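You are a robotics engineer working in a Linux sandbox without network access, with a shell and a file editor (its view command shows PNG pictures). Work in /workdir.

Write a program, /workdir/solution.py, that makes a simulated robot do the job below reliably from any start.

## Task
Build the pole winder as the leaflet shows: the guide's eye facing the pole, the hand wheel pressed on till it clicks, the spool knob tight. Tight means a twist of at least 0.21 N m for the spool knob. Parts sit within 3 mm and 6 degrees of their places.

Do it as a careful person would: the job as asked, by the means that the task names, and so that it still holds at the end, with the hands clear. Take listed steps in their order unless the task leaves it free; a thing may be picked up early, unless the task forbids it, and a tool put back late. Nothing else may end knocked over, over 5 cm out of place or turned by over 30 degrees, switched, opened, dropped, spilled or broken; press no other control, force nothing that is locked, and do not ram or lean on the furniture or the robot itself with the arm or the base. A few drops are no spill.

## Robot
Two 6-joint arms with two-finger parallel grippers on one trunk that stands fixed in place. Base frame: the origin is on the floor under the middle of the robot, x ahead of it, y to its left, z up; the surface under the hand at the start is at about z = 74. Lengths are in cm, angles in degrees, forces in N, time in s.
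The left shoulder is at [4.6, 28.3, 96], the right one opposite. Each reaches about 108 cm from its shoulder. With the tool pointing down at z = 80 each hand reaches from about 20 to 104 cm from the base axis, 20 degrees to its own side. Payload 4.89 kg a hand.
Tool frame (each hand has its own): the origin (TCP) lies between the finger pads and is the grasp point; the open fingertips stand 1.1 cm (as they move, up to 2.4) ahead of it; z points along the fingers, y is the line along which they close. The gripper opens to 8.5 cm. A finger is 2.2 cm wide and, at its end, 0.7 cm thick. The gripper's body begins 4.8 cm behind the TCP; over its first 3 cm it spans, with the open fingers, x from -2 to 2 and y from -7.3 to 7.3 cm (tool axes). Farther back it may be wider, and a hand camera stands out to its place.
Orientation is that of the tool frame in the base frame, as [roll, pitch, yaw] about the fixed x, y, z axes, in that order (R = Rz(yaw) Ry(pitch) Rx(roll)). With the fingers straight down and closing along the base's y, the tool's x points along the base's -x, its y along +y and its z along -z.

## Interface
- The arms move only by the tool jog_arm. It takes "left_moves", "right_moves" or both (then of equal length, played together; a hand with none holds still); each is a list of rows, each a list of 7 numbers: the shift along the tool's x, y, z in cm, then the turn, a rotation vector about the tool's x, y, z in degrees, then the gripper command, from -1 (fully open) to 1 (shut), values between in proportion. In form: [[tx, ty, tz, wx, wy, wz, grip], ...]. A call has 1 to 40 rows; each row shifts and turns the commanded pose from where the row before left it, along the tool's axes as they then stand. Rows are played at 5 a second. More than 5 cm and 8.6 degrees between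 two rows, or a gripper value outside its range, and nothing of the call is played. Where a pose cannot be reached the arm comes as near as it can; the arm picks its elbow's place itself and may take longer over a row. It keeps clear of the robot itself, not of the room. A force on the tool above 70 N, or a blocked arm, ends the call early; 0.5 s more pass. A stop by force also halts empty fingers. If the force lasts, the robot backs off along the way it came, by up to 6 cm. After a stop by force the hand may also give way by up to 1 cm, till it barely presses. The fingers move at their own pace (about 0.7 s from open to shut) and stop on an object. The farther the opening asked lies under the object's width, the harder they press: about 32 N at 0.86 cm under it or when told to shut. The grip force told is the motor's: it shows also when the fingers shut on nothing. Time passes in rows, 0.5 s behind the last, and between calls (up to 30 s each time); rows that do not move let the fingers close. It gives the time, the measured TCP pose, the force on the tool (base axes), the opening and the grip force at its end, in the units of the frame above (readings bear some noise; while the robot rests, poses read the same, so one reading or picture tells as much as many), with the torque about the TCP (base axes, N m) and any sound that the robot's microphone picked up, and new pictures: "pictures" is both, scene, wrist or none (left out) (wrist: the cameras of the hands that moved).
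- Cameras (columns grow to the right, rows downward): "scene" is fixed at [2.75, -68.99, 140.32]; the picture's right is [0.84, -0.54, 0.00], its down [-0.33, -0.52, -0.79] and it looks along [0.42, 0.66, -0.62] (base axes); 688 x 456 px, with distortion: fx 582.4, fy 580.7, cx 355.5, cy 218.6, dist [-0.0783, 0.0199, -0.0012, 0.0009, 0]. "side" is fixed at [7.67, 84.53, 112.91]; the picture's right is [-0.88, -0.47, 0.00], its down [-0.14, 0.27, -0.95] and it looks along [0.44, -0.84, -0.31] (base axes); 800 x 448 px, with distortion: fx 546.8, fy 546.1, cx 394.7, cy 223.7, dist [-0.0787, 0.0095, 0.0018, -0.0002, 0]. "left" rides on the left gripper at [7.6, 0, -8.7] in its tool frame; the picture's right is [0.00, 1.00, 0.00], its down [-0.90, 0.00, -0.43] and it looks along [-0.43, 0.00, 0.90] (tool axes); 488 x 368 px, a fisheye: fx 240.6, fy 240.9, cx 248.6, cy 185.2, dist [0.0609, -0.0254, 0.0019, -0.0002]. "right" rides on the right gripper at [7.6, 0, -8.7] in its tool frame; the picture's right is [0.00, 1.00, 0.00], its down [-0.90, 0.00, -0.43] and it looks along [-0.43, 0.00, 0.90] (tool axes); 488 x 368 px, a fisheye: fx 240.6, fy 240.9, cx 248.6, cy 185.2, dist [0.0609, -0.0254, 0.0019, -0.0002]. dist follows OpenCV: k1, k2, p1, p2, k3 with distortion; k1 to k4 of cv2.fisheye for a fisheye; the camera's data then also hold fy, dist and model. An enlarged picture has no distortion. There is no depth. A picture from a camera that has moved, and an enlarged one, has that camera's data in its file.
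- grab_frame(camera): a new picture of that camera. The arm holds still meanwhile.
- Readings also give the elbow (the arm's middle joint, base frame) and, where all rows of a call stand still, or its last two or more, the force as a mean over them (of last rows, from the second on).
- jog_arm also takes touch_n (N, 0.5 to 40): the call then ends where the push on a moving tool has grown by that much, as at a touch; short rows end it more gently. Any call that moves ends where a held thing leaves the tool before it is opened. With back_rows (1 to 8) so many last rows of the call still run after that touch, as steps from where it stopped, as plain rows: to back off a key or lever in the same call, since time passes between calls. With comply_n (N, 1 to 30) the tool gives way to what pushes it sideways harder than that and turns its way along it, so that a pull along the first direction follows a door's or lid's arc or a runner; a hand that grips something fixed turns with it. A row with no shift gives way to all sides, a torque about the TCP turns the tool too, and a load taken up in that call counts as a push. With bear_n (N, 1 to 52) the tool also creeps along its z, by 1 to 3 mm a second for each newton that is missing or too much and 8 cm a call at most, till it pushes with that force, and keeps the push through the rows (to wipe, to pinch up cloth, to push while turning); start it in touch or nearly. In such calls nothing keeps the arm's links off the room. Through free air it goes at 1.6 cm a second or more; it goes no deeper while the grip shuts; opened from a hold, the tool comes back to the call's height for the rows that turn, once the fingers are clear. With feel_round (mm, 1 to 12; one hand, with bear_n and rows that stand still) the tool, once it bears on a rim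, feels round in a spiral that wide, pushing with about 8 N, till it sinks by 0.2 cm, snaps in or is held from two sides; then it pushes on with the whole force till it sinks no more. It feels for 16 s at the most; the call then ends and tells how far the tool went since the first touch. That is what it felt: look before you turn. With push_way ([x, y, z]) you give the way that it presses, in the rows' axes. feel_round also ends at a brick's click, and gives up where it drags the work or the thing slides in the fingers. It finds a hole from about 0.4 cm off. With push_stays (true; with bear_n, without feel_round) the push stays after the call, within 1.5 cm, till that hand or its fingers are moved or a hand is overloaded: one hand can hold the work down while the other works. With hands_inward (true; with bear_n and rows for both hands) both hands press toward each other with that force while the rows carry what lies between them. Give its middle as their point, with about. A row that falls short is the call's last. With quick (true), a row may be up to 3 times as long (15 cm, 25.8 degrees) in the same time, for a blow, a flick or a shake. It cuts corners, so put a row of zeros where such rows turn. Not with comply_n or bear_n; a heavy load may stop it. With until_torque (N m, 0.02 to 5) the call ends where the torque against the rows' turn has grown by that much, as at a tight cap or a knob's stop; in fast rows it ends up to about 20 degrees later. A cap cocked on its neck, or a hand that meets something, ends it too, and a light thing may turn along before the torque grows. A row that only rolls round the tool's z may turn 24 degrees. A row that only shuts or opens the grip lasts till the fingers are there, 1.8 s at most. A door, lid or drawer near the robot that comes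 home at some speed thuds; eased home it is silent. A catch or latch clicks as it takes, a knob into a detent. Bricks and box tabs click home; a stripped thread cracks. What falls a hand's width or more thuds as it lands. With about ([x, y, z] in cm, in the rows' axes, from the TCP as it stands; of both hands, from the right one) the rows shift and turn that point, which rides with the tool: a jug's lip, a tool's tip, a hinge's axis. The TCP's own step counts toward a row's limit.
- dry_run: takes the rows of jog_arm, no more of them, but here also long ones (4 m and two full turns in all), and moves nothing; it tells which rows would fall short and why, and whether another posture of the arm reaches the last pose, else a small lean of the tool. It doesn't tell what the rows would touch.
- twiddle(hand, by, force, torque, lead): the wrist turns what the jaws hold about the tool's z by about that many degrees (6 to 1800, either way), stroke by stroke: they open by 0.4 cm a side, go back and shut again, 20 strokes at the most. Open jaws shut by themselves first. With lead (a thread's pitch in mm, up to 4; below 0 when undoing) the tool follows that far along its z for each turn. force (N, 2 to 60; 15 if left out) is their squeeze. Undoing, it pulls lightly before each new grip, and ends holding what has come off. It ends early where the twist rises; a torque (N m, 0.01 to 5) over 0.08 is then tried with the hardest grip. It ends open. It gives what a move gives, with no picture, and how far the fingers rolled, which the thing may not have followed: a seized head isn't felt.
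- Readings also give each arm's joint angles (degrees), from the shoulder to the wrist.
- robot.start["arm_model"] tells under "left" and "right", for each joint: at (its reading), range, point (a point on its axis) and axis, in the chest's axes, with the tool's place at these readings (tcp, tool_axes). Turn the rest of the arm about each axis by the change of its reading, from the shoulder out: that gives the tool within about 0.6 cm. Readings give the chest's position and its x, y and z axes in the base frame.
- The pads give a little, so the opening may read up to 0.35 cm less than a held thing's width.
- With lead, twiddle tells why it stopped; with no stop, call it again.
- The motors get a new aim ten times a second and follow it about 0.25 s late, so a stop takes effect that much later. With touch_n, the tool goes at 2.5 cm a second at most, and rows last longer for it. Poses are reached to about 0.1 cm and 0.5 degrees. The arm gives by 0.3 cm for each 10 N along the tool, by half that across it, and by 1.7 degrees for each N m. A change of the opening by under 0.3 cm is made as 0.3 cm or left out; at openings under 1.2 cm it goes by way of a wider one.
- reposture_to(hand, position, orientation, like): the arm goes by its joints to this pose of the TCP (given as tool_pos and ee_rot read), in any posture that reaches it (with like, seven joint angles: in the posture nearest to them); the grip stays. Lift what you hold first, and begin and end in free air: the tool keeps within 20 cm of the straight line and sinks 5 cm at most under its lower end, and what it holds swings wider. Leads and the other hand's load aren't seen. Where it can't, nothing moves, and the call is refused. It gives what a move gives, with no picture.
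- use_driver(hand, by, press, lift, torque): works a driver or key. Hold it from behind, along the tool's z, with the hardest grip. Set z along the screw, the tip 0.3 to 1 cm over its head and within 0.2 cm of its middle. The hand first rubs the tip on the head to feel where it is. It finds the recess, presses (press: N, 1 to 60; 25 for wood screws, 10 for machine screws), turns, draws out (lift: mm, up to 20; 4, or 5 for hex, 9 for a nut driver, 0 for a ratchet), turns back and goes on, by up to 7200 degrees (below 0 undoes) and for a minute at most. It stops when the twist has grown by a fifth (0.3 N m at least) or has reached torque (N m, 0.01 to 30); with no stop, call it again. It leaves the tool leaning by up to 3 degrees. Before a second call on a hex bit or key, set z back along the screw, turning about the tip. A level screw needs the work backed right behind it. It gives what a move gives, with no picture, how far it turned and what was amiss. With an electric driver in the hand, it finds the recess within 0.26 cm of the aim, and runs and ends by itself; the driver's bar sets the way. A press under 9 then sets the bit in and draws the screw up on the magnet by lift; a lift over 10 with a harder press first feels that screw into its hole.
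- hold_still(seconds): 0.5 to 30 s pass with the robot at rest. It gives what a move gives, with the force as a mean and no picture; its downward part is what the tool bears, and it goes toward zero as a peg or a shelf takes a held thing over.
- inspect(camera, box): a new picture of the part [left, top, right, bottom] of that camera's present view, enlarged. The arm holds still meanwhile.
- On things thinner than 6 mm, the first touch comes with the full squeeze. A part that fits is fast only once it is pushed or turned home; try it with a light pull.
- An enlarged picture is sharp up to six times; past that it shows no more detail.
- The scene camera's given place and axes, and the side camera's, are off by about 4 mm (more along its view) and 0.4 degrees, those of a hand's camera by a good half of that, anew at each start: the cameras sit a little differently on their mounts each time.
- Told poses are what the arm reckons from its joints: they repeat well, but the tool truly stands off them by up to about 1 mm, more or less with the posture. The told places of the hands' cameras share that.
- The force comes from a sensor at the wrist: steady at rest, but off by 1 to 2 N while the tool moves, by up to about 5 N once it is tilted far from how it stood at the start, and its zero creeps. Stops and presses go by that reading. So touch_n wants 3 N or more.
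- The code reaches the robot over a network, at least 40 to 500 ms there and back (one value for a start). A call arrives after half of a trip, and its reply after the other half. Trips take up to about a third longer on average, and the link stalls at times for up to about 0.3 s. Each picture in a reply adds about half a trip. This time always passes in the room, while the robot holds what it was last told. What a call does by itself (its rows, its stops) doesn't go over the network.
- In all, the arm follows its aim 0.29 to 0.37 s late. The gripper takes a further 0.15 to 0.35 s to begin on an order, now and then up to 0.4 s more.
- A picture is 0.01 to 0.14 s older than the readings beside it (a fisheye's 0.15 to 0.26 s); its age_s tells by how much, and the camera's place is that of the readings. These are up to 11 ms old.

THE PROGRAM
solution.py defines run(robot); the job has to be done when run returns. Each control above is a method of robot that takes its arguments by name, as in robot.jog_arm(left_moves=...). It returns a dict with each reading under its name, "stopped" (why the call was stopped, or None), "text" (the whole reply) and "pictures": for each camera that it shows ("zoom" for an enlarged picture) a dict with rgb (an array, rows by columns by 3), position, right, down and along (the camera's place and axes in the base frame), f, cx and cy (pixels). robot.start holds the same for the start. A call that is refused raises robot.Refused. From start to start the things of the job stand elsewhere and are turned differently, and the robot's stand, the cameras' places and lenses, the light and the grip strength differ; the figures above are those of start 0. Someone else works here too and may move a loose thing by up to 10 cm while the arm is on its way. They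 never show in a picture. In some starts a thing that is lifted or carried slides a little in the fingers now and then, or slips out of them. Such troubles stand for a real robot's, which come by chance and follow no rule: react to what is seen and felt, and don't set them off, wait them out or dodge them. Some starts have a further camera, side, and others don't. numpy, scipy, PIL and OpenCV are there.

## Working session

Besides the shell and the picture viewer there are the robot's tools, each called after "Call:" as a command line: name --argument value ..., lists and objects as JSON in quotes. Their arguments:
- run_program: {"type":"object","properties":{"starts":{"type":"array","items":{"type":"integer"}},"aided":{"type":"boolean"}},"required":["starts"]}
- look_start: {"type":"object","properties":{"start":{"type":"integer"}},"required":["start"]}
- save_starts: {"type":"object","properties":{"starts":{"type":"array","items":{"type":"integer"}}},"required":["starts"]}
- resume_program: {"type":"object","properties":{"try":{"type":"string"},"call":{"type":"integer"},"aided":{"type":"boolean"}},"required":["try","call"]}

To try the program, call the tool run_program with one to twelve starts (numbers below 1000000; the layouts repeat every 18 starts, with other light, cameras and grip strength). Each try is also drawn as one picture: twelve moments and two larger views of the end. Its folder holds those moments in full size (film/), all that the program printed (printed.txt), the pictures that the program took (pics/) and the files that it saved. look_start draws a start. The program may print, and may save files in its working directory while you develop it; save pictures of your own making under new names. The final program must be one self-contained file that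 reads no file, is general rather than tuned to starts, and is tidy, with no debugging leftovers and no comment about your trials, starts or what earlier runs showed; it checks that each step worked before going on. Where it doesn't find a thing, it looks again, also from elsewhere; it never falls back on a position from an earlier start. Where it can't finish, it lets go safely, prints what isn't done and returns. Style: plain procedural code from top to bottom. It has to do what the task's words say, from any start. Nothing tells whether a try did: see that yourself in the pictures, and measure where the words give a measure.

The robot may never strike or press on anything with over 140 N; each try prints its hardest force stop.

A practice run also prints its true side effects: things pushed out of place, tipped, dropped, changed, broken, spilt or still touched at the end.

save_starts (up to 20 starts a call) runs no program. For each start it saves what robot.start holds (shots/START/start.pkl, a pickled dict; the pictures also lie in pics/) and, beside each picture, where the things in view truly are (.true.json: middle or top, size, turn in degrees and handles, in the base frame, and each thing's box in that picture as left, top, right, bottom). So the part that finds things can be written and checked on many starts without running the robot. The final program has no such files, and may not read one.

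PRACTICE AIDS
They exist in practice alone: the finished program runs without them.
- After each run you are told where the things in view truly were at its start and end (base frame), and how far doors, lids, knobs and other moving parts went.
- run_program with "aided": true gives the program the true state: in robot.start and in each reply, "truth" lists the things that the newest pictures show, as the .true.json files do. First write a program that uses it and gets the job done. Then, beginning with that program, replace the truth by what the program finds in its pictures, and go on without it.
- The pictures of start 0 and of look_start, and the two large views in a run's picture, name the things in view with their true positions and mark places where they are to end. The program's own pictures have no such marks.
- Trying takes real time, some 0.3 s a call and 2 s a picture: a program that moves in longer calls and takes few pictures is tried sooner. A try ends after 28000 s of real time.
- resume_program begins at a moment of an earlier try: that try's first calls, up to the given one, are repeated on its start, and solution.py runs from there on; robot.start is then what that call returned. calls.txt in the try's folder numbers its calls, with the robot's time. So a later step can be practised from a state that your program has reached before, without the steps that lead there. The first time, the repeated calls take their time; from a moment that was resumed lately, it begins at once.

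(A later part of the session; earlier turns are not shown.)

```bash
cd /workdir && cat src/a_head.py src/b_shapes.py src/c_fit.py
```

```text
"""Builds the pole winder of the leaflet with two arms and their hand cameras.

Every part is known by its shape. Its pose (a 4x4 matrix in the base frame, cm) is found by fitting
the edges of that shape to pictures: where it lies, how it sits in the fingers and where it ended up.
"""
from itertools import islice, product

import cv2
import numpy as np
from scipy.spatial.transform import Rotation

HANDS = ("left", "right")
X, Y, Z = np.eye(3)


# ---------------------------------------------------------------- poses

def pose(xyz=(0, 0, 0), turn=(0, 0, 0)):
    """The pose with this origin and this rotation vector (degrees)."""
    T = np.eye(4)
    T[:3, :3] = cv2.Rodrigues(np.radians(np.asarray(turn, float)))[0]
    T[:3, 3] = xyz
    return T


def inverse(T):
    back = np.eye(4)
    back[:3, :3] = T[:3, :3].T
    back[:3, 3] = -T[:3, 3] @ T[:3, :3]
    return back


def apply(T, points):
    return np.asarray(points, float) @ T[:3, :3].T + T[:3, 3]


def shifted(T, by):
    """The pose moved along the base axes."""
    return pose(by) @ T


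def turn_of(T):
    return Rotation.from_matrix(T[:3, :3]).as_rotvec(degrees=True)


def unit(v):
    return np.asarray(v, float) / max(np.linalg.norm(v), 1e-9)


def angle(a, b):
    return np.degrees(np.arccos(np.clip(unit(a) @ unit(b), -1, 1)))


def gap(A, B):
    """Distance and angle between two poses."""
    return np.linalg.norm(A[:3, 3] - B[:3, 3]), np.linalg.norm(turn_of(inverse(A) @ B))


# ---------------------------------------------------------------- the shapes of the parts
# A solid is a row: middle (3), half sizes (3), 1 for a rod along z or 0 for a box, colour.
# An edge point is a row: place (3), direction (3). A part's origin is the middle of its foot.

WALNUT, BEECH, WHITE, RED, STEEL, BLACK, GREEN, BLUE, BRASS, SLATE = range(10)

# For each colour, the ranges of log(red / green), log(blue / green) and log(brightness).
COLOURS = np.array([
    [(0.15, 0.45), (-0.38, -0.08), (3.4, 5.05)], [(0.12, 0.42), (-0.60, -0.18), (3.8, 5.6)],
    [(-0.03, 0.16), (-0.22, 0.02), (4.50, 5.7)], [(0.50, 1.50), (-0.30, 0.15), (3.0, 5.6)],
    [(-0.07, 0.17), (-0.20, 0.07), (3.50, 5.7)], [(-0.07, 0.15), (-0.14, 0.10), (2.3, 4.7)],
    [(-0.90, -0.3), (-0.70, -0.20), (3.0, 5.4)], [(-0.70, -0.05), (0.22, 1.00), (3.0, 5.4)],
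    [(0.10, 0.60), (-1.80, -0.52), (3.00, 5.6)], [(-0.10, 0.10), (-0.12, 0.10), (4.1, 5.3)]])


def box(colour, x, y, z):
    """A box; each side is a range, or a half size about zero."""
    spans = [(-side, side) if np.isscalar(side) else side for side in (x, y, z)]
    return [*np.mean(spans, axis=1), *np.ptp(spans, axis=1) / 2, 0, colour]


def rod(colour, radius, z, x=0, y=0):
    return [x, y, np.mean(z), radius, radius, np.ptp(z) / 2, 1, colour]


def line(a, b):
    a, b = np.array(a, float), np.array(b, float)
    length = np.linalg.norm(b - a)
    count = int(min(length / 0.27, 4 * length ** 0.5 + 2)) + 1
    share = (np.arange(count)[:, None] + 0.5) / count
    return np.hstack([a + share * (b - a), np.tile(unit(b - a), (count, 1))])


def ring(radius, z, x=0, y=0):
    a = np.linspace(0, 2 * np.pi, 4 * int(2.5 + 4 * radius), endpoint=False)
    return np.column_stack([x + radius * np.cos(a), y + radius * np.sin(a), z + 0 * a, -np.sin(a), np.cos(a), 0 * a])


def frame(x, y, z, half_x, half_y, corner=0.0):
    """A level rectangle, with its rounded corners left out."""
    along_x = [line((x - half_x + corner, y + s * half_y, z), (x + half_x - corner, y + s * half_y, z)) for s in SIDES]
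    along_y = [line((x + s * half_x, y - half_y + corner, z), (x + s * half_x, y + half_y - corner, z)) for s in SIDES]
    return np.vstack(along_x + along_y)


def distance(points, solids):
    """How far each point is from the nearest solid; below zero inside one."""
    off = points[:, None] - solids[:, :3]
    out = np.abs(off) - solids[:, 3:6]
    is_rod = solids[:, 6] > 0
    out[:, is_rod, 0] = np.linalg.norm(off[:, is_rod, :2], axis=2) - solids[is_rod, 3]
    out[:, is_rod, 1] = -1e3
    return (np.linalg.norm(np.maximum(out, 0), axis=2) + np.minimum(out.max(2), 0)).min(1)


def creases(solids):
    """The edge points of the solids taken as one body."""
    edges = []
    for *middle, hx, hy, hz, is_rod, _ in solids:
        if is_rod:
            rims = np.vstack([ring(hx, middle[2] + s * hz, *middle[:2]) for s in SIDES])
            edges.append(np.hstack([rims, np.cross(rims[:, 3:], Z)]))
            continue
        for k in range(3):
            u, v, w = np.roll(np.diag([hx, hy, hz]), k, axis=0)
            four = np.vstack([line(middle + i * v + j * w - u, middle + i * v + j * w + u) for i, j in CORNERS])
            edges.append(np.hstack([four, np.tile(unit(v), (len(four), 1))]))
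    edges = np.vstack(edges)
    first, second = edges[:, 6:], np.cross(edges[:, 3:6], edges[:, 6:])
    filled = sum(distance(edges[:, :3] + 0.03 * (i * first + j * second), solids) < 0 for i, j in CORNERS)
    edges = edges[filled % 2 == 1, :6]
    return edges[np.unique(np.round(edges[:, :3] / 0.2 + 0.13), axis=0, return_index=True)[1]]


def skin(solids):
    """Points spread over the solids' faces, each with its colour."""
    spots = []
    for *middle, hx, hy, hz, is_rod, colour in solids:
        half = np.array([hx, hy, hz])
        if is_rod:
            local = [ring(hx, z)[::3, :3] for z in np.linspace(-hz, hz, int(hz) + 3)[1:-1]]
            local += [ring(0.65 * hx, s * hz)[::3, :3] for s in SIDES]
        else:
            ticks = [np.linspace(-h, h, int(2 * h ** 0.5) + 3)[1:-1] for h in half]
            local = [np.stack(np.meshgrid(*ticks[:k], [s * half[k]], *ticks[k + 1:]), -1).reshape(-1, 3)
                     for k in range(3) for s in SIDES]
        points = np.vstack(local) + middle
        spots.append(np.column_stack([points, np.full(len(points), colour)]))
    spots = np.vstack(spots)
    return spots[distance(spots[:, :3], solids) > -0.01]


def shape_of(solids, marks=(), edges=None, spin=180, usual=((0, 0, 0),), fallen=()):
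    """spin: the turn about z that leaves the shape as it was (0: any); usual, fallen: turns in which it may rest."""
    solids = np.array(solids, float)
    low, high = (solids[:, :3] - solids[:, 3:6]).min(0), (solids[:, :3] + solids[:, 3:6]).max(0)
    return dict(solids=solids, edges=np.vstack([creases(solids) if edges is None else edges, *marks]),
                skin=skin(solids), middle=(low + high) / 2, size=high - low, spin=spin, usual=usual, fallen=fallen)


SIDES = (-1, 1)
CORNERS = [(i, j) for i in SIDES for j in SIDES]
FLAT, LEANING, ON_BACK, ON_SIDE, OVER = (0, 0, 0), (30, 0, 0), (0, 90, 0), (90, 0, 0), (180, 0, 0)

BOARD_THICK = 0.9

# In the base's frame the pole runs along x, with the hand wheel toward +x.
BASE_TOP, SOCKET_FLOOR, POST_TOP = 2.5, 0.78, 9.9
POLE_LINE, UPRIGHT_AT = 3.6, 11.5
GUIDE_AT, POST_AT = (5.5, -4.6), (-5.5, -4.6)
NOTCH, PRONG_TOP, SHAFT_SEAT, COLLAR, SHAFT_END = 7.55, 9.83, 1.5, 13.6, 15.0

SHAPES = {
    "base": shape_of(
        [box(WALNUT, 14.5, 8, (0, BASE_TOP)), rod(STEEL, 0.39, (BASE_TOP, POST_TOP - 0.1), *POST_AT),
         *[box(WALNUT, 3.95, (POLE_LINE + s * 2.92, POLE_LINE + s * 3.46), (BASE_TOP, 3.18)) for s in SIDES],
         *[box(WALNUT, (s * 8.62, s * 9.14), (POLE_LINE - 2, POLE_LINE + 2), (BASE_TOP, 3.18)) for s in SIDES]],
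        [*[frame(s * UPRIGHT_AT, POLE_LINE, BASE_TOP, 1.29, 2.99) for s in SIDES],
         frame(*GUIDE_AT, BASE_TOP, 0.97, 0.97), ring(0.3, POST_TOP, *POST_AT)], spin=360),
    "upright": shape_of(
        [box(BEECH, 1.1, 2.8, (0, NOTCH)), *[box(BEECH, 1.1, (s * 1.27, s * 2.8), (NOTCH, PRONG_TOP)) for s in SIDES],
         *[rod(STEEL, 0.3, (PRONG_TOP, 10.67), 0, s * 2.05) for s in SIDES]],
        [ring(0.2, 10.77, 0, s * 2.05) for s in SIDES], fallen=(ON_BACK, ON_SIDE)),
    "pan": shape_of(
        [box(STEEL, 8.5, 2.8, (0, 0.1)), *[box(STEEL, 8.5, (s * 2.7, s * 2.8), (0, 2)) for s in SIDES],
         *[box(STEEL, (s * 8.4, s * 8.5), 2.8, (0, 2)) for s in SIDES]],
        edges=np.vstack([frame(0, 0, 2, 8.5, 2.8, 0.6), frame(0, 0, 0, 8.5, 2.8, 0.6)]), fallen=(OVER,)),
    "bearing": shape_of(
        [box(WHITE, 1.47, 1.2, (0, 0.95)), *[box(WHITE, 1.16, (s * 0.54, s * 1.2), (0.95, 1.93)) for s in SIDES],
         *[box(WHITE, 1.16, (s * 0.75, s * 1.2), (1.93, 2.18)) for s in SIDES],
         *[box(WHITE, (i * 1.16, i * 1.47), (j * 0.76, j * 1.69), (0, 2.18)) for i, j in CORNERS]],
        fallen=(ON_BACK, ON_SIDE, OVER)),
    "pole": shape_of(
        [rod(WHITE, 2.5, (-8.58, 8.58)), rod(STEEL, 2.38, (-9.76, 9.76)), rod(STEEL, 0.48, (9.76, SHAFT_END)),
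         rod(STEEL, 0.48, (-13.48, -9.76)), rod(STEEL, 0.89, (13.22, COLLAR))], spin=0, usual=(ON_BACK,)),
    "collar": shape_of([rod(STEEL, 0.89, (13.22, COLLAR)), rod(STEEL, 0.48, (COLLAR, SHAFT_END))]),
    "keeper": shape_of(
        [box(RED, 1.1, 2.8, (0, 1.4))], [ring(0.46, z, 0, s * 2.05) for s in SIDES for z in (0, 1.4)],
        fallen=(ON_BACK, ON_SIDE)),
    "wheel": shape_of(
        [rod(BLACK, 2.78, (1.66, 2.7)), rod(BLACK, 1.22, (0, 1.66))], [ring(2.61, 2.88)], spin=0, fallen=(OVER,)),
    "pad": shape_of(
        [rod(GREEN, 2, (0, 0.97))], [ring(0.5, z) for z in (0, 0.97)], spin=0, usual=(FLAT, LEANING), fallen=(ON_BACK,)),
    "spool": shape_of(
        [rod(BEECH, 2.2, (0, 0.45)), rod(BLUE, 1.97, (0.45, 5.03)), rod(BEECH, 2.2, (5.03, 5.47))],
        [ring(0.57, z) for z in (0, 5.47)], spin=0, fallen=(ON_BACK,)),
    "knob": shape_of(
        [rod(BRASS, 1.57, (0.6, 1.7)), rod(BRASS, 0.9, (0, 0.6))], [ring(0.53, z) for z in (0, 1.7)],
        spin=0, usual=(FLAT, LEANING), fallen=(OVER, ON_BACK)),
    "guide": shape_of(
        [box(BEECH, 0.8, 0.8, (0, 6.95))],
        [ring(radius, 0)[:, [0, 2, 1, 3, 5, 4]] + [0, 0, 7.83, 0, 0, 0] for radius in (0.49, 0.9)],
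        fallen=(ON_BACK, ON_SIDE)),
    "board": shape_of([box(SLATE, 43, 15, (-BOARD_THICK, 0))], edges=frame(0, 0, 0, 42.95, 14.95)),
    "rest": shape_of(
        [box(BEECH, 7.5, 3.2, (0, 0.4)),
         *[box(BEECH, (i * 5.7, i * 6.8), (j * 1.5, j * 2.8), (0.4, 1.7)) for i, j in CORNERS]]),
}


# ---------------------------------------------------------------- fitting shapes to pictures

def project(pic, points, camera=None):
    """Pixels of base-frame points in an enlarged picture; points behind the camera land far off it."""
    v = apply(inverse(pic["T"] if camera is None else camera), points).reshape(-1, 3)
    return v[:, :2] / np.maximum(v[:, 2:], 1e-3) * pic["f"] + [pic["cx"], pic["cy"]]


def rays(pic, pixels):
    return np.column_stack([(pixels - [pic["cx"], pic["cy"]]) / pic["f"], np.ones(len(pixels))]) @ pic["T"][:3, :3].T


def in_picture(pic, pixels, margin=3):
    rows, columns = pic["rgb"].shape[:2]
    return np.all((pixels > margin) & (pixels < [columns - 1 - margin, rows - 1 - margin]), axis=-1)


def sample(image, pixels):
    """The image's values at these pixels, which may have any shape."""
    flat = pixels.reshape(-1, 2).astype(np.float32)
    flat = np.vstack([flat, np.zeros((512 - len(flat) % 512, 2), np.float32)]).reshape(-1, 512, 2)
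    values = cv2.remap(image, flat, None, cv2.INTER_LINEAR, borderMode=cv2.BORDER_REPLICATE)
    values = values.reshape(-1, *image.shape[2:])[:pixels.size // 2]
    return values.reshape(*pixels.shape[:-1], *image.shape[2:])


def slopes(pic):
    """Slopes of the three colours along the columns and the rows, in units of the picture's grain."""
    if "slopes" not in pic:
        level = cv2.GaussianBlur(np.log(pic["rgb"].astype(np.float32) + 30), (0, 0), 0.9)
        both = [cv2.Sobel(level, cv2.CV_32F, 1, 0) / 8, cv2.Sobel(level, cv2.CV_32F, 0, 1) / 8]
        grain = max(float(np.median(np.linalg.norm(both[0], axis=2))), 0.004)
        pic["slopes"] = [slope / grain for slope in both]
    return pic["slopes"]


def hidden(points, eye, solids):
    """Which of the points the solids hide from the eye (all in one frame)."""
    start = points[:, None] - solids[:, :3]
    way = (eye - points)[:, None] + 1e-9
    half = solids[:, 3:6] - 0.015
    low, high = (-half - start) / way, (half - start) / way
    enter, leave = np.minimum(low, high).max(2), np.maximum(low, high).min(2)
    a = (way[..., :2] ** 2).sum(2)
    b = (start[..., :2] * way[..., :2]).sum(2)
    spread = b * b - a * ((start[..., :2] ** 2).sum(2) - half[:, 0] ** 2)
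    root = np.sqrt(np.maximum(spread, 0))
    is_rod = solids[:, 6] > 0
    enter = np.where(is_rod, np.maximum(enter, (-b - root) / a), enter)
    leave = np.where(is_rod, np.minimum(leave, (-b + root) / a), leave)
    return ((leave > np.maximum(enter, 0)) & (enter < 1)).any(1)


def unblocked(pic, points, others):
    """Which base-frame points are in the picture and not behind one of the others (solids, pose) or a finger."""
    free = in_picture(pic, project(pic, points))
    for solids, T in [*others, *pic.get("fingers", [])]:
        if free.any():
            back = inverse(T)
            free[free] = ~hidden(apply(back, points[free]), apply(back, pic["T"][:3, 3]), solids)
    return free


def outline(shape, eye):
    """The shape's edge points, and the flanks of its rods, that an eye at this place (own frame) sees."""
    edges = [shape["edges"]]
    for x, y, z, radius, _, half, is_rod, _ in shape["solids"]:
        away = np.hypot(eye[0] - x, eye[1] - y)
        if is_rod and away > 1.5 * radius and half > 0.25:
            for side in SIDES:
                a = np.arctan2(eye[1] - y, eye[0] - x) + side * np.arccos(radius / away)
                foot = np.array([x + radius * np.cos(a), y + radius * np.sin(a), z])
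                edges.append(line(foot - half * Z, foot + half * Z))
    edges = np.vstack(edges)
    edges = edges[~hidden(edges[:, :3], eye, shape["solids"])]
    sight = edges[:, :3] - eye
    return edges[np.abs((sight * edges[:, 3:]).sum(1)) < 0.96 * np.linalg.norm(sight, axis=1)]


def seen_edges(shape, T, pic, others=()):
    """The shape's edge points (own frame) that this picture should show, and their directions."""
    edges = outline(shape, apply(inverse(T), pic["T"][:3, 3]))
    edges = edges[unblocked(pic, apply(T, edges[:, :3]), others)]
    return edges[:, :3], edges[:, 3:]


def edge_pixels(pic, points, directions, T):
    """Where edge points fall in the picture, and the unit vectors along the edges there."""
    at = project(pic, apply(T, points))
    along = project(pic, apply(T, points + 0.01 * directions)) - at
    return at, along / np.maximum(np.linalg.norm(along, axis=1, keepdims=True), 1e-9)


def match_edges(shape, T, pic, reach, others=()):
    """For each visible edge point, the picture's nearest clear edge within about reach (cm) of it."""
    if not in_picture(pic, project(pic, apply(T, shape["edges"][:, :3]))).any():
        return None
    points, directions = seen_edges(shape, T, pic, others)
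    if len(points) < 5:
        return None
    at, along = edge_pixels(pic, points, directions, T)
    across = along[:, ::-1] * [-1, 1]
    scale = pic["f"] / np.linalg.norm(apply(T, points).mean(0) - pic["T"][:3, 3])
    width = max(reach * scale, 1.3)
    steps = np.arange(-np.ceil(2 * width) - 1, np.ceil(2 * width) + 2)
    run = np.array([-1, 0, 1]) * np.clip(0.06 * scale, 0.7, 3)
    grid = at[:, None, None] + steps[:, None, None] * across[:, None, None] + run[:, None] * along[:, None, None]
    gx, gy = (sample(slope, grid).mean(2) for slope in slopes(pic))
    strength, askew = (np.linalg.norm(gx * v[:, :1, None] + gy * v[:, 1:, None], axis=2) for v in (across, along))
    before, here, after = strength[:, :-2], strength[:, 1:-1], strength[:, 2:]
    clear = np.where((here >= before) & (here > after), np.maximum(here - 1.2 - 2 * askew[:, 1:-1], 0), 0)
    offset = steps[1:-1] + 0.5 * (after - before) / np.maximum(2 * here - before - after, 1e-6)
    merit = clear / (clear + 4) * np.exp(-0.5 * np.minimum((offset / width) ** 2, 50))
    best = np.arange(len(points)), merit.argmax(1)
    offset = np.where(clear[best] > 0, offset[best], 0)
    return dict(pic=pic, points=points, across=across, goal=at + offset[:, None] * across, scale=scale, width=width,
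                weight=clear[best] / (clear[best] + 3) / (1 + (1.5 * offset / width) ** 2),
                hit=np.minimum(clear[best] / 1.5, 1) * np.exp(-0.5 * (offset / width) ** 2))


def misfit(match, T, camera=None):
    """The weighted distances between the shape's edge points and their matches."""
    pixels = project(match["pic"], apply(T, match["points"]), camera)
    miss = ((pixels - match["goal"]) * match["across"]).sum(1) / match["width"]
    return 2 * np.sqrt(match["weight"]) * miss


def least_squares(residual, x, rounds=3):
    """Gauss-Newton steps with slopes by differences."""
    for _ in range(rounds):
        r = residual(x)
        J = np.column_stack([(residual(x + 1e-3 * e) - r) / 1e-3 for e in np.eye(len(x))])
        x = x - np.linalg.solve(J.T @ J + 1e-6 * np.eye(len(x)), J.T @ r)
    return x


def matches_in(pics, shape, T, reach, others=()):
    return [match for match in (match_edges(shape, T, pic, reach, others) for pic in pics) if match]


def fit(shape, T, pics, spread, reaches, others=(), pivot=None):
    """The pose near T that fits the pictures best.

    spread: how far it may well be off along (cm) and about (degrees) the axes of pivot, which by default are the
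    base axes at the shape's middle. reaches: how far each round looks for edges.
    """
    pivot = pose(apply(T, shape["middle"])) if pivot is None else pivot
    local = inverse(pivot) @ T
    spread = np.asarray(spread, float)
    change = np.zeros(6)

    def moved(x):
        return pivot @ pose(x[:3] * spread[:3], x[3:] * spread[3:]) @ local

    for reach in reaches:
        matches = matches_in(pics, shape, moved(change), reach, others)
        change = least_squares(lambda x: np.concatenate([x] + [misfit(m, moved(x)) for m in matches]), change, 1)
    return moved(change)


def colour_share(shape, T, pics, others=()):
    """How well the pictures show the shape's colours where its faces should be (0 to 1)."""
    shares = [[]]
    for pic in pics:
        spots = shape["skin"][in_picture(pic, project(pic, apply(T, shape["skin"][:, :3])))]
        spots = spots[~hidden(spots[:, :3], apply(inverse(T), pic["T"][:3, 3]), shape["solids"])]
        spots = spots[unblocked(pic, apply(T, spots[:, :3]), others)]
        if len(spots):
            if "soft" not in pic:
                pic["soft"] = np.log(cv2.GaussianBlur(pic["rgb"].astype(np.float32), (0, 0), 1.0) + 10)
            red, green, blue = sample(pic["soft"], project(pic, apply(T, spots[:, :3]))).T
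            seen = np.column_stack([red - green, blue - green, (red + green + blue) / 3])
            low, high = COLOURS[spots[:, 3].astype(int)].transpose(2, 0, 1)
            shares.append(np.exp(-(((seen - np.clip(seen, low, high)) / [0.06, 0.06, 0.2]) ** 2).sum(1)))
    shares = np.concatenate(shares)
    return shares.mean() if len(shares) else 0.0


def quality(shape, T, pics, others=(), reach=0.08):
    """How well the pictures bear out this pose, by edges and colours (0 to 1)."""
    hits = np.concatenate([[]] + [m["hit"] for m in matches_in(pics, shape, T, reach, others)])
    return hits.sum() / (len(hits) + 6) * min(1.0, 0.15 + 1.1 * colour_share(shape, T, pics, others))


# ---------------------------------------------------------------- searching pictures for a shape

BINS = 12


def edge_rays(pic):
    """Rays through the picture's edge pixels, rays a little way along each edge, and the edges' strengths."""
    if "edges" not in pic:
        gx, gy = slopes(pic)
        strongest = (gx ** 2 + gy ** 2).argmax(2)[..., None]
        gx, gy = (np.take_along_axis(g, strongest, 2)[..., 0] for g in (gx, gy))
        thin = cv2.Canny(*((50 * g).clip(-3e4, 3e4).astype(np.int16) for g in (gx, gy)), 80, 160, L2gradient=True)
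        rows, columns = np.nonzero(thin)
        along = np.column_stack([-gy[rows, columns], gx[rows, columns]])
        strength = np.linalg.norm(along, axis=1)
        pic["edges"] = np.column_stack([columns, rows]), along / strength[:, None], strength / (strength + 2)
    pixels, along, strength = pic["edges"]
    return rays(pic, pixels), rays(pic, pixels + along), strength


def edge_map(pics, height, corner, cells, cell):
    """The pictures' edges as they would lie on a level plane: a grid for each direction of edge."""
    grids = np.zeros((BINS, *cells), np.uint8)
    for pic in pics:
        first, second, strength = edge_rays(pic)
        eye = pic["T"][:3, 3]
        a, b = (eye[:2] + ray[:, :2] * (height - eye[2]) / np.minimum(ray[:, 2:], -1e-3) for ray in (first, second))
        at = np.round((a - corner) / cell).astype(int)
        way = np.round(np.arctan2(*(b - a).T[::-1]) * BINS / np.pi).astype(int) % BINS
        inside = np.all((at >= 0) & (at < cells), axis=1)
        np.maximum.at(grids, (way[inside], *at[inside].T), (200 * strength[inside]).astype(np.uint8))
    grids = np.maximum(grids, np.maximum(np.roll(grids, 1, 0), np.roll(grids, -1, 0)) // 4 * 3)
    return np.array([np.maximum(grid, cv2.dilate(grid, np.ones((3, 3), np.uint8)) // 4 * 3) for grid in grids])


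def resting(shape, turn, floor):
    """The shape turned so, with its middle over the origin and its lowest point on the floor."""
    T = pose(turn=turn)
    middle = apply(T, shape["middle"])
    return shifted(T, (-middle[0], -middle[1], floor - apply(T, shape["edges"][:, :3])[:, 2].min()))


def scan(shape, lying, pics, middle, radius, count):
    """The likeliest poses, within radius of middle, among all turns and shifts of lying on its level."""
    edges = outline(shape, apply(inverse(lying), (0, 0, 1e3)))
    edges = edges[::1 + len(edges) // 130]
    points, ways = apply(lying, edges[:, :3]), edges[:, 3:] @ lying[:3, :3].T
    extent = np.linalg.norm(points[:, :2], axis=1).max()
    cell = max(extent / 45, 0.12, np.max(radius) / 250)
    margin = int(extent / cell) + 2
    size = (2 * np.ones(2) * radius / cell).astype(int) + 1
    corner = np.asarray(middle[:2]) - radius
    levels = np.round(points[:, 2] / (3 * cell)) * 3 * cell
    maps = {z: edge_map(pics, z, corner - margin * cell, size + 2 * margin, cell) for z in set(levels)}
    span = shape["spin"] if abs(lying[2, 2]) > 0.99 else 360
    best, best_yaw = np.zeros(size, np.uint16), np.zeros(size)
    for yaw in np.linspace(0, span, int(span / min(12, 110 * cell / extent)) + 1, endpoint=False):
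        turn = pose(turn=yaw * Z)
        at = np.round(apply(turn, points)[:, :2] / cell).astype(int) + margin
        bins = np.round(np.arctan2(*apply(turn, ways).T[1::-1]) * BINS / np.pi).astype(int) % BINS
        total = np.zeros(size, np.uint16)
        for z, way, (i, j) in zip(levels, bins, at):
            total += maps[z][way, i:i + size[0], j:j + size[1]]
        best_yaw[total > best] = yaw
        best = np.maximum(best, total)
    apart = 2 * int(max(0.5, extent / 8) / cell) + 1
    peaks = np.argwhere((best == cv2.dilate(best, np.ones((apart, apart), np.uint8))) & (best > 40 * len(points)))
    peaks = peaks[np.argsort(-best[tuple(peaks.T)].astype(int))[:count]]
    return [pose((*(corner + peak * cell), 0), best_yaw[tuple(peak)] * Z) @ lying for peak in peaks]
```

```bash
cd /workdir && cat src/d_arm.py src/e_move.py src/f_world.py
```

```text
# ---------------------------------------------------------------- the arms' geometry

SHOULDER = np.array([6.0, 42.0, 96.0])
UPPER_ARM, FOREARM, WRIST_ASIDE, WRIST_LINK, TOOL_LENGTH = 42.5, 39.2, 13.35, 10.0, 24.2
JOINT_LOW = np.array([-100, -85, 8, -60, 22, -168])
JOINT_HIGH = np.array([110, 105, 158, 265, 158, 168])
WIDE_OPEN = 8.5
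CAMERA = pose((7.6, 0, -8.7), -25.5 * Y) @ pose(turn=90 * Z)    # in the tool frame


def side_of(hand):
    return 1 if hand == "left" else -1


def joints_for(hand, tools):
    """Joint angles for a stack of tool poses, elbow up; nan where the arm is too short."""
    side = side_of(hand)
    way = tools[:, :3, 2]
    wrist = tools[:, :3, 3] - TOOL_LENGTH * way - SHOULDER * [1, side, 1]
    with np.errstate(invalid="ignore", divide="ignore"):
        heading = np.arctan2(wrist[:, 1], wrist[:, 0]) + side * np.arcsin(WRIST_ASIDE / np.hypot(*wrist[:, :2].T))
        ahead = np.column_stack([np.cos(heading), np.sin(heading), 0 * heading])
        aside = np.cross(Z, ahead)
        link = np.cross(way, aside)
        link /= np.linalg.norm(link, axis=1, keepdims=True)
        out, up = ((wrist - WRIST_LINK * link) * ahead).sum(1), (wrist - WRIST_LINK * link)[:, 2]
        elbow = np.arccos((out ** 2 + up ** 2 - UPPER_ARM ** 2 - FOREARM ** 2) / (2 * UPPER_ARM * FOREARM))
        lift = np.arctan2(out, up) - np.arctan2(FOREARM * np.sin(elbow), UPPER_ARM + FOREARM * np.cos(elbow))
        pitch = np.arctan2(link[:, 2], (link * ahead).sum(1))
        swing = np.arccos(np.clip(-side * (way * aside).sum(1), -1, 1))
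        roll = np.arctan2(-side * (tools[:, :3, 1] * link).sum(1), -(tools[:, :3, 0] * link).sum(1))
    return np.degrees(np.column_stack([-side * heading, lift, elbow, lift + elbow + pitch, swing, roll]))


def arm_at(hand, joints):
    """For a stack of joint angles: the tool poses, and balls (x, y, z, radius) that cover the arm's links."""
    side = side_of(hand)
    heading, lift, elbow, bend, swing, roll = np.radians(joints).T[:, :, None]
    ahead = np.cos(heading) * X - side * np.sin(heading) * Y
    inward = -side * np.cross(Z, ahead)
    shoulder = SHOULDER * [1, side, 1] + 0 * ahead
    knee = shoulder + UPPER_ARM * (np.sin(lift) * ahead + np.cos(lift) * Z)
    cuff = knee + FOREARM * (np.sin(lift + elbow) * ahead + np.cos(lift + elbow) * Z)
    link = np.cos(bend - lift - elbow) * ahead + np.sin(bend - lift - elbow) * Z
    wrist = cuff + WRIST_ASIDE * inward + WRIST_LINK * link
    way = np.cos(swing) * inward + side * np.sin(swing) * np.cross(link, inward)
    x = -np.cos(roll) * link + side * np.sin(roll) * np.cross(way, link)
    tools = np.tile(np.eye(4), (len(joints), 1, 1))
    tools[:, :3] = np.stack([x, np.cross(way, x), way, wrist + TOOL_LENGTH * way], axis=2)
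    links = [(shoulder + 13.8 * inward, knee + 13.8 * inward, 6.5, 6), (knee, cuff, 5.5, 7),
             (cuff + 7 * inward, cuff + WRIST_ASIDE * inward, 5.5, 2), (wrist - 2 * way, wrist + 8 * way, 5, 3)]
    balls = [np.column_stack([a + share * (b - a), np.full(len(a), radius)])
             for a, b, radius, count in links for share in np.linspace(0, 1, count)]
    return tools, np.stack(balls, axis=1)


def joint_room(joints):
    """Degrees to the nearest end of a joint's range; below zero out of reach."""
    return np.nan_to_num(np.minimum(joints - JOINT_LOW, JOINT_HIGH - joints).min(1), nan=-99)


def fingertip(width):
    """How far the fingertips stand ahead of the tool's origin at this opening."""
    return np.sqrt(5.75 ** 2 - (width / 2 - 0.565) ** 2) - 3.3


def finger_solids(width):
    tip, inner = fingertip(width), width / 2
    return np.array([solid for s in SIDES for solid in (
        box(BLACK, 1.15, (s * (inner + 0.02), s * (inner + 0.8)), (tip - 3.8, tip + 0.05)),
        box(BLACK, 1.0, (s * (inner + 0.5), s * (inner + 1.7)), (tip - 3.8, tip - 1.6)),
        box(BLACK, 2.0, (s * (inner + 0.1), s * (inner + 3.3)), (-9, tip - 3.8)))] + [box(BLACK, 3, 4, (-14, -6))])


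def hand_balls(width):
    """Balls (x, y, z, radius; tool frame) that cover the gripper and its camera."""
    tip, inner = fingertip(width), width / 2
    balls = [(0, 0, -10, 4), (0, 0, -13.5, 4.3), (8.3, 0, -10.2, 2.6), (5.5, 0, -12, 2), (0, 0, -7, 2.1)]
    for s in SIDES:
        balls += [(x, s * (inner + 0.37), tip - back, 0.37) for x in (-0.78, 0, 0.78) for back in (0.32, 1.1, 2.2, 3.3)]
        for x in (-0.7, 0.7):
            balls += [(x, s * (inner + 1), tip - 2.8, 0.7), (x, s * (inner + 1.9), tip - 5, 1.3),
                      (x, s * (inner / 2 + 3.6), -7.5, 1.6), (x, s * (inner / 2 + 1.6), -5.8, 1.3)]
    return np.array(balls, float)


# ---------------------------------------------------------------- talking to the robot

link = {}       # "robot": the robot itself
reading = {}    # its newest readings
order = {}      # hand -> the gripper command in force


def call(control, **arguments):
    reply = getattr(link["robot"], control)(**arguments)
    reading.update(reply)
    return reply


def tool(hand):
    T = pose(reading[hand + "_tool_pos"])
    T[:3, :3] = Rotation.from_euler("xyz", reading[hand + "_ee_rot"], degrees=True).as_matrix()
    return T


def opening(hand):
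    return reading[hand + "_width"]


def between(A, B, share):
    """The pose this share of the way from A to B."""
    T = A @ pose(turn=share * turn_of(inverse(A) @ B))
    T[:3, 3] = A[:3, 3] + share * (B[:3, 3] - A[:3, 3])
    return T


def rows_through(hand, poses, step):
    """Rows that lead the tool from the first pose along the others at about step (cm a row), easing in and out."""
    legs = [gap(a, b) for a, b in zip(poses, poses[1:])]
    marks = np.cumsum([0] + [max(far / step, turn / min(8, 4 * step), 1e-6) for far, turn in legs])
    count = int(np.ceil(marks[-1]))
    paces = np.array([0.3, 0.7] + [1.0] * (count - 2) + [0.7, 0.3] if count > 2 and step > 1 else [1.0] * count)
    rows, last = [], poses[0]
    for mark in np.cumsum(paces) / paces.sum() * marks[-1]:
        k = min(np.searchsorted(marks, mark), len(poses) - 1)
        here = between(poses[k - 1], poses[k], (mark - marks[k - 1]) / (marks[k] - marks[k - 1]))
        change = inverse(last) @ here
        rows.append([float(v) for v in (*change[:3, 3], *turn_of(change), order[hand])])
        last = here
    return rows


def still(hand, count):
    return [[0.0] * 6 + [order[hand]]] * count


def play(hand, rows, **options):
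    """Plays the rows; False if they were stopped."""
    return not any(call("jog_arm", **{hand + "_moves": rows[first:first + 40]}, **options)["stopped"]
                   for first in range(0, len(rows), 40))


def move(hand, poses, step=2.0, **options):
    """Leads the tool along the poses and lets it come to rest; False if it was stopped or fell short."""
    rows = rows_through(hand, [tool(hand), *poses], step) + still(hand, 3)
    return play(hand, rows, **options) and gap(tool(hand), poses[-1])[0] < 0.6


def order_opening(hand, width):
    order[hand] = float(np.clip(1 - 2 * width / WIDE_OPEN, -1, 1))


def set_opening(hand, width):
    order_opening(hand, width)
    play(hand, still(hand, 4))


# ---------------------------------------------------------------- what is known of the table

things = {}     # name -> pose, of everything that has been found and is not in a hand
fitted = []     # the names of the parts that are home
held = {}       # hand -> the "name" of what it holds, its "width" and its "seat", which is its pose in the tool frame
mount = {}      # hand -> how its camera truly stands off the told place
level = {"board": 74 + BOARD_THICK}

STANDING = (1, 1, 0.01, 0.05, 0.05, 10)
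ROLLING = (1, 1, 0.2, 0.3, 0.3, 10)
ANY_WAY = (1, 1, 0.5, 10, 10, 10)
COARSE = (0.4, 0.3, 0.25, 0.2, 0.15, 0.1)
FINE = (0.15, 0.1, 0.08, 0.06, 0.05, 0.05)
CONVINCING = 0.33


def kind_of(name):
    return name.split()[0]


def shape_named(name):
    return SHAPES[kind_of(name)]


def middle_of(name):
    return apply(things[name], shape_named(name)["middle"])


def others_than(*names):
    return [(shape_named(name)["solids"], T) for name, T in things.items() if name not in (*names, "board")]


def overlaps(shape, T, others):
    """Whether the shape at this pose would be inside one of the others."""
    inner = apply(T, 0.8 * shape["skin"][:, :3] + 0.2 * shape["middle"])
    return any((distance(apply(inverse(P), inner), solids) < 0.05).mean() > 0.15 for solids, P in others)


def on_board(point, margin):
    return np.all(np.abs(apply(inverse(things["board"]), point)[:2]) < SHAPES["board"]["size"][:2] / 2 + margin)


def coverage(shape, T, pics):
    """The share of the shape that lies in the free view of the pictures."""
    return np.any([unblocked(pic, apply(T, shape["edges"][:, :3]), ()) for pic in pics], axis=0).mean()


def lyings(kind, fallen):
    """The poses, but for shifts and turns on the level, in which a kind of thing may lie, with their spreads."""
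    shape, board, table = SHAPES[kind], level["board"], level["board"] - BOARD_THICK
    if kind == "pole":
        return [(resting(shape, ON_BACK, board + up), ROLLING) for up in ((0.45, -0.2) if fallen else (0.45,))]
    if fallen and kind != "base":
        floors = (board, table, board + BASE_TOP)
        return [(resting(shape, turn, floor), ANY_WAY) for turn in shape["usual"] + shape["fallen"] for floor in floors]
    if kind == "board":
        return [(resting(shape, FLAT, table), STANDING)]
    return [(resting(shape, turn, board), STANDING) if turn == FLAT else (resting(shape, turn, table), ANY_WAY)
            for turn in shape["usual"]]


def may_lie(T, fallen):
    """Whether a thing may be found so: as laid out, it is on the board, and askew only on the board's edge."""
    if fallen or "board" not in things:
        return True
    return on_board(T[:3, 3], 3) and (np.abs(T[2, :3]).max() > 0.99 or not on_board(T[:3, 3], -2.5))


def candidates(name, pics, middle, radius, fallen=False):
    """(quality, pose) of the places within radius of middle where the pictures may show this thing, the best first."""
    shape, others = shape_named(name), others_than(name)
    found = []
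    for lying, spread in lyings(kind_of(name), fallen):
        rough = [T for T in scan(shape, lying, pics, middle, radius, 60 if fallen else 200) if may_lie(T, fallen)]
        rough = [T for T in rough if not overlaps(shape, T, others) and colour_share(shape, T, pics) > 0.3][:40]
        for T in sorted(rough, key=lambda T: -quality(shape, T, pics, others, 0.2))[:2 if fallen else 5]:
            for turn in {"base": (FLAT, 180 * Z), "pole": (FLAT, OVER)}.get(name, (FLAT,)):
                fine = fit(shape, T @ pose(turn=turn), pics, spread, COARSE, others)
                found.append((quality(shape, fine, pics, others) * min(1.25 * coverage(shape, fine, pics), 1), fine))
    return sorted(found, key=lambda candidate: -candidate[0])


def detect(name, pics, middle, radius, fallen=False):
    """Notes where the pictures show the thing; False if they don't."""
    found = candidates(name, pics, middle, radius, fallen) if pics else []
    if not found or found[0][0] < CONVINCING:
        return False
    note(name, found[0][1])
    return True


def note(name, T):
    """Notes a thing's pose; what is fitted to the base goes along with it."""
    if name == "base" and name in things:
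        for part in fitted:
            things[part] = T @ inverse(things[name]) @ things[part]
    things[name] = T


def calibrate(pics):
    """Fits the cameras' mounts and the base's pose to pictures of the base from several sides."""
    shape, first = SHAPES["base"], things["base"]
    spread = np.array([0.3, 0.3, 0.4, 0.3, 0.3, 0.3] * 2 + [1, 1, 0.15, 3])
    change = np.zeros(16)

    def unpack(x):
        x = x * spread
        return {hand: pose(*x[6 * k:6 * k + 6].reshape(2, 3)) for k, hand in enumerate(HANDS)}, \
            first @ pose(x[12:15], x[15] * Z)

    def residual(x):
        mounts, T = unpack(x)
        return np.concatenate([x] + [0.2 * misfit(m, T, m["pic"]["told"] @ mounts[m["pic"]["hand"]]) for m in matches])

    for reach in (0.6, 0.5, 0.4, 0.3, 0.3, 0.2, 0.2, 0.15, 0.1, 0.1, 0.1, 0.08, 0.08):
        matches = matches_in(pics, shape, things["base"], reach)
        change = least_squares(residual, change, 1)
        mounts, things["base"] = unpack(change)
        mount.update(mounts)
        for pic in pics:
            pic["T"] = pic["told"] @ mount[pic["hand"]]
    level["board"] = things["base"][2, 3]
    return quality(shape, things["base"], pics)
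```

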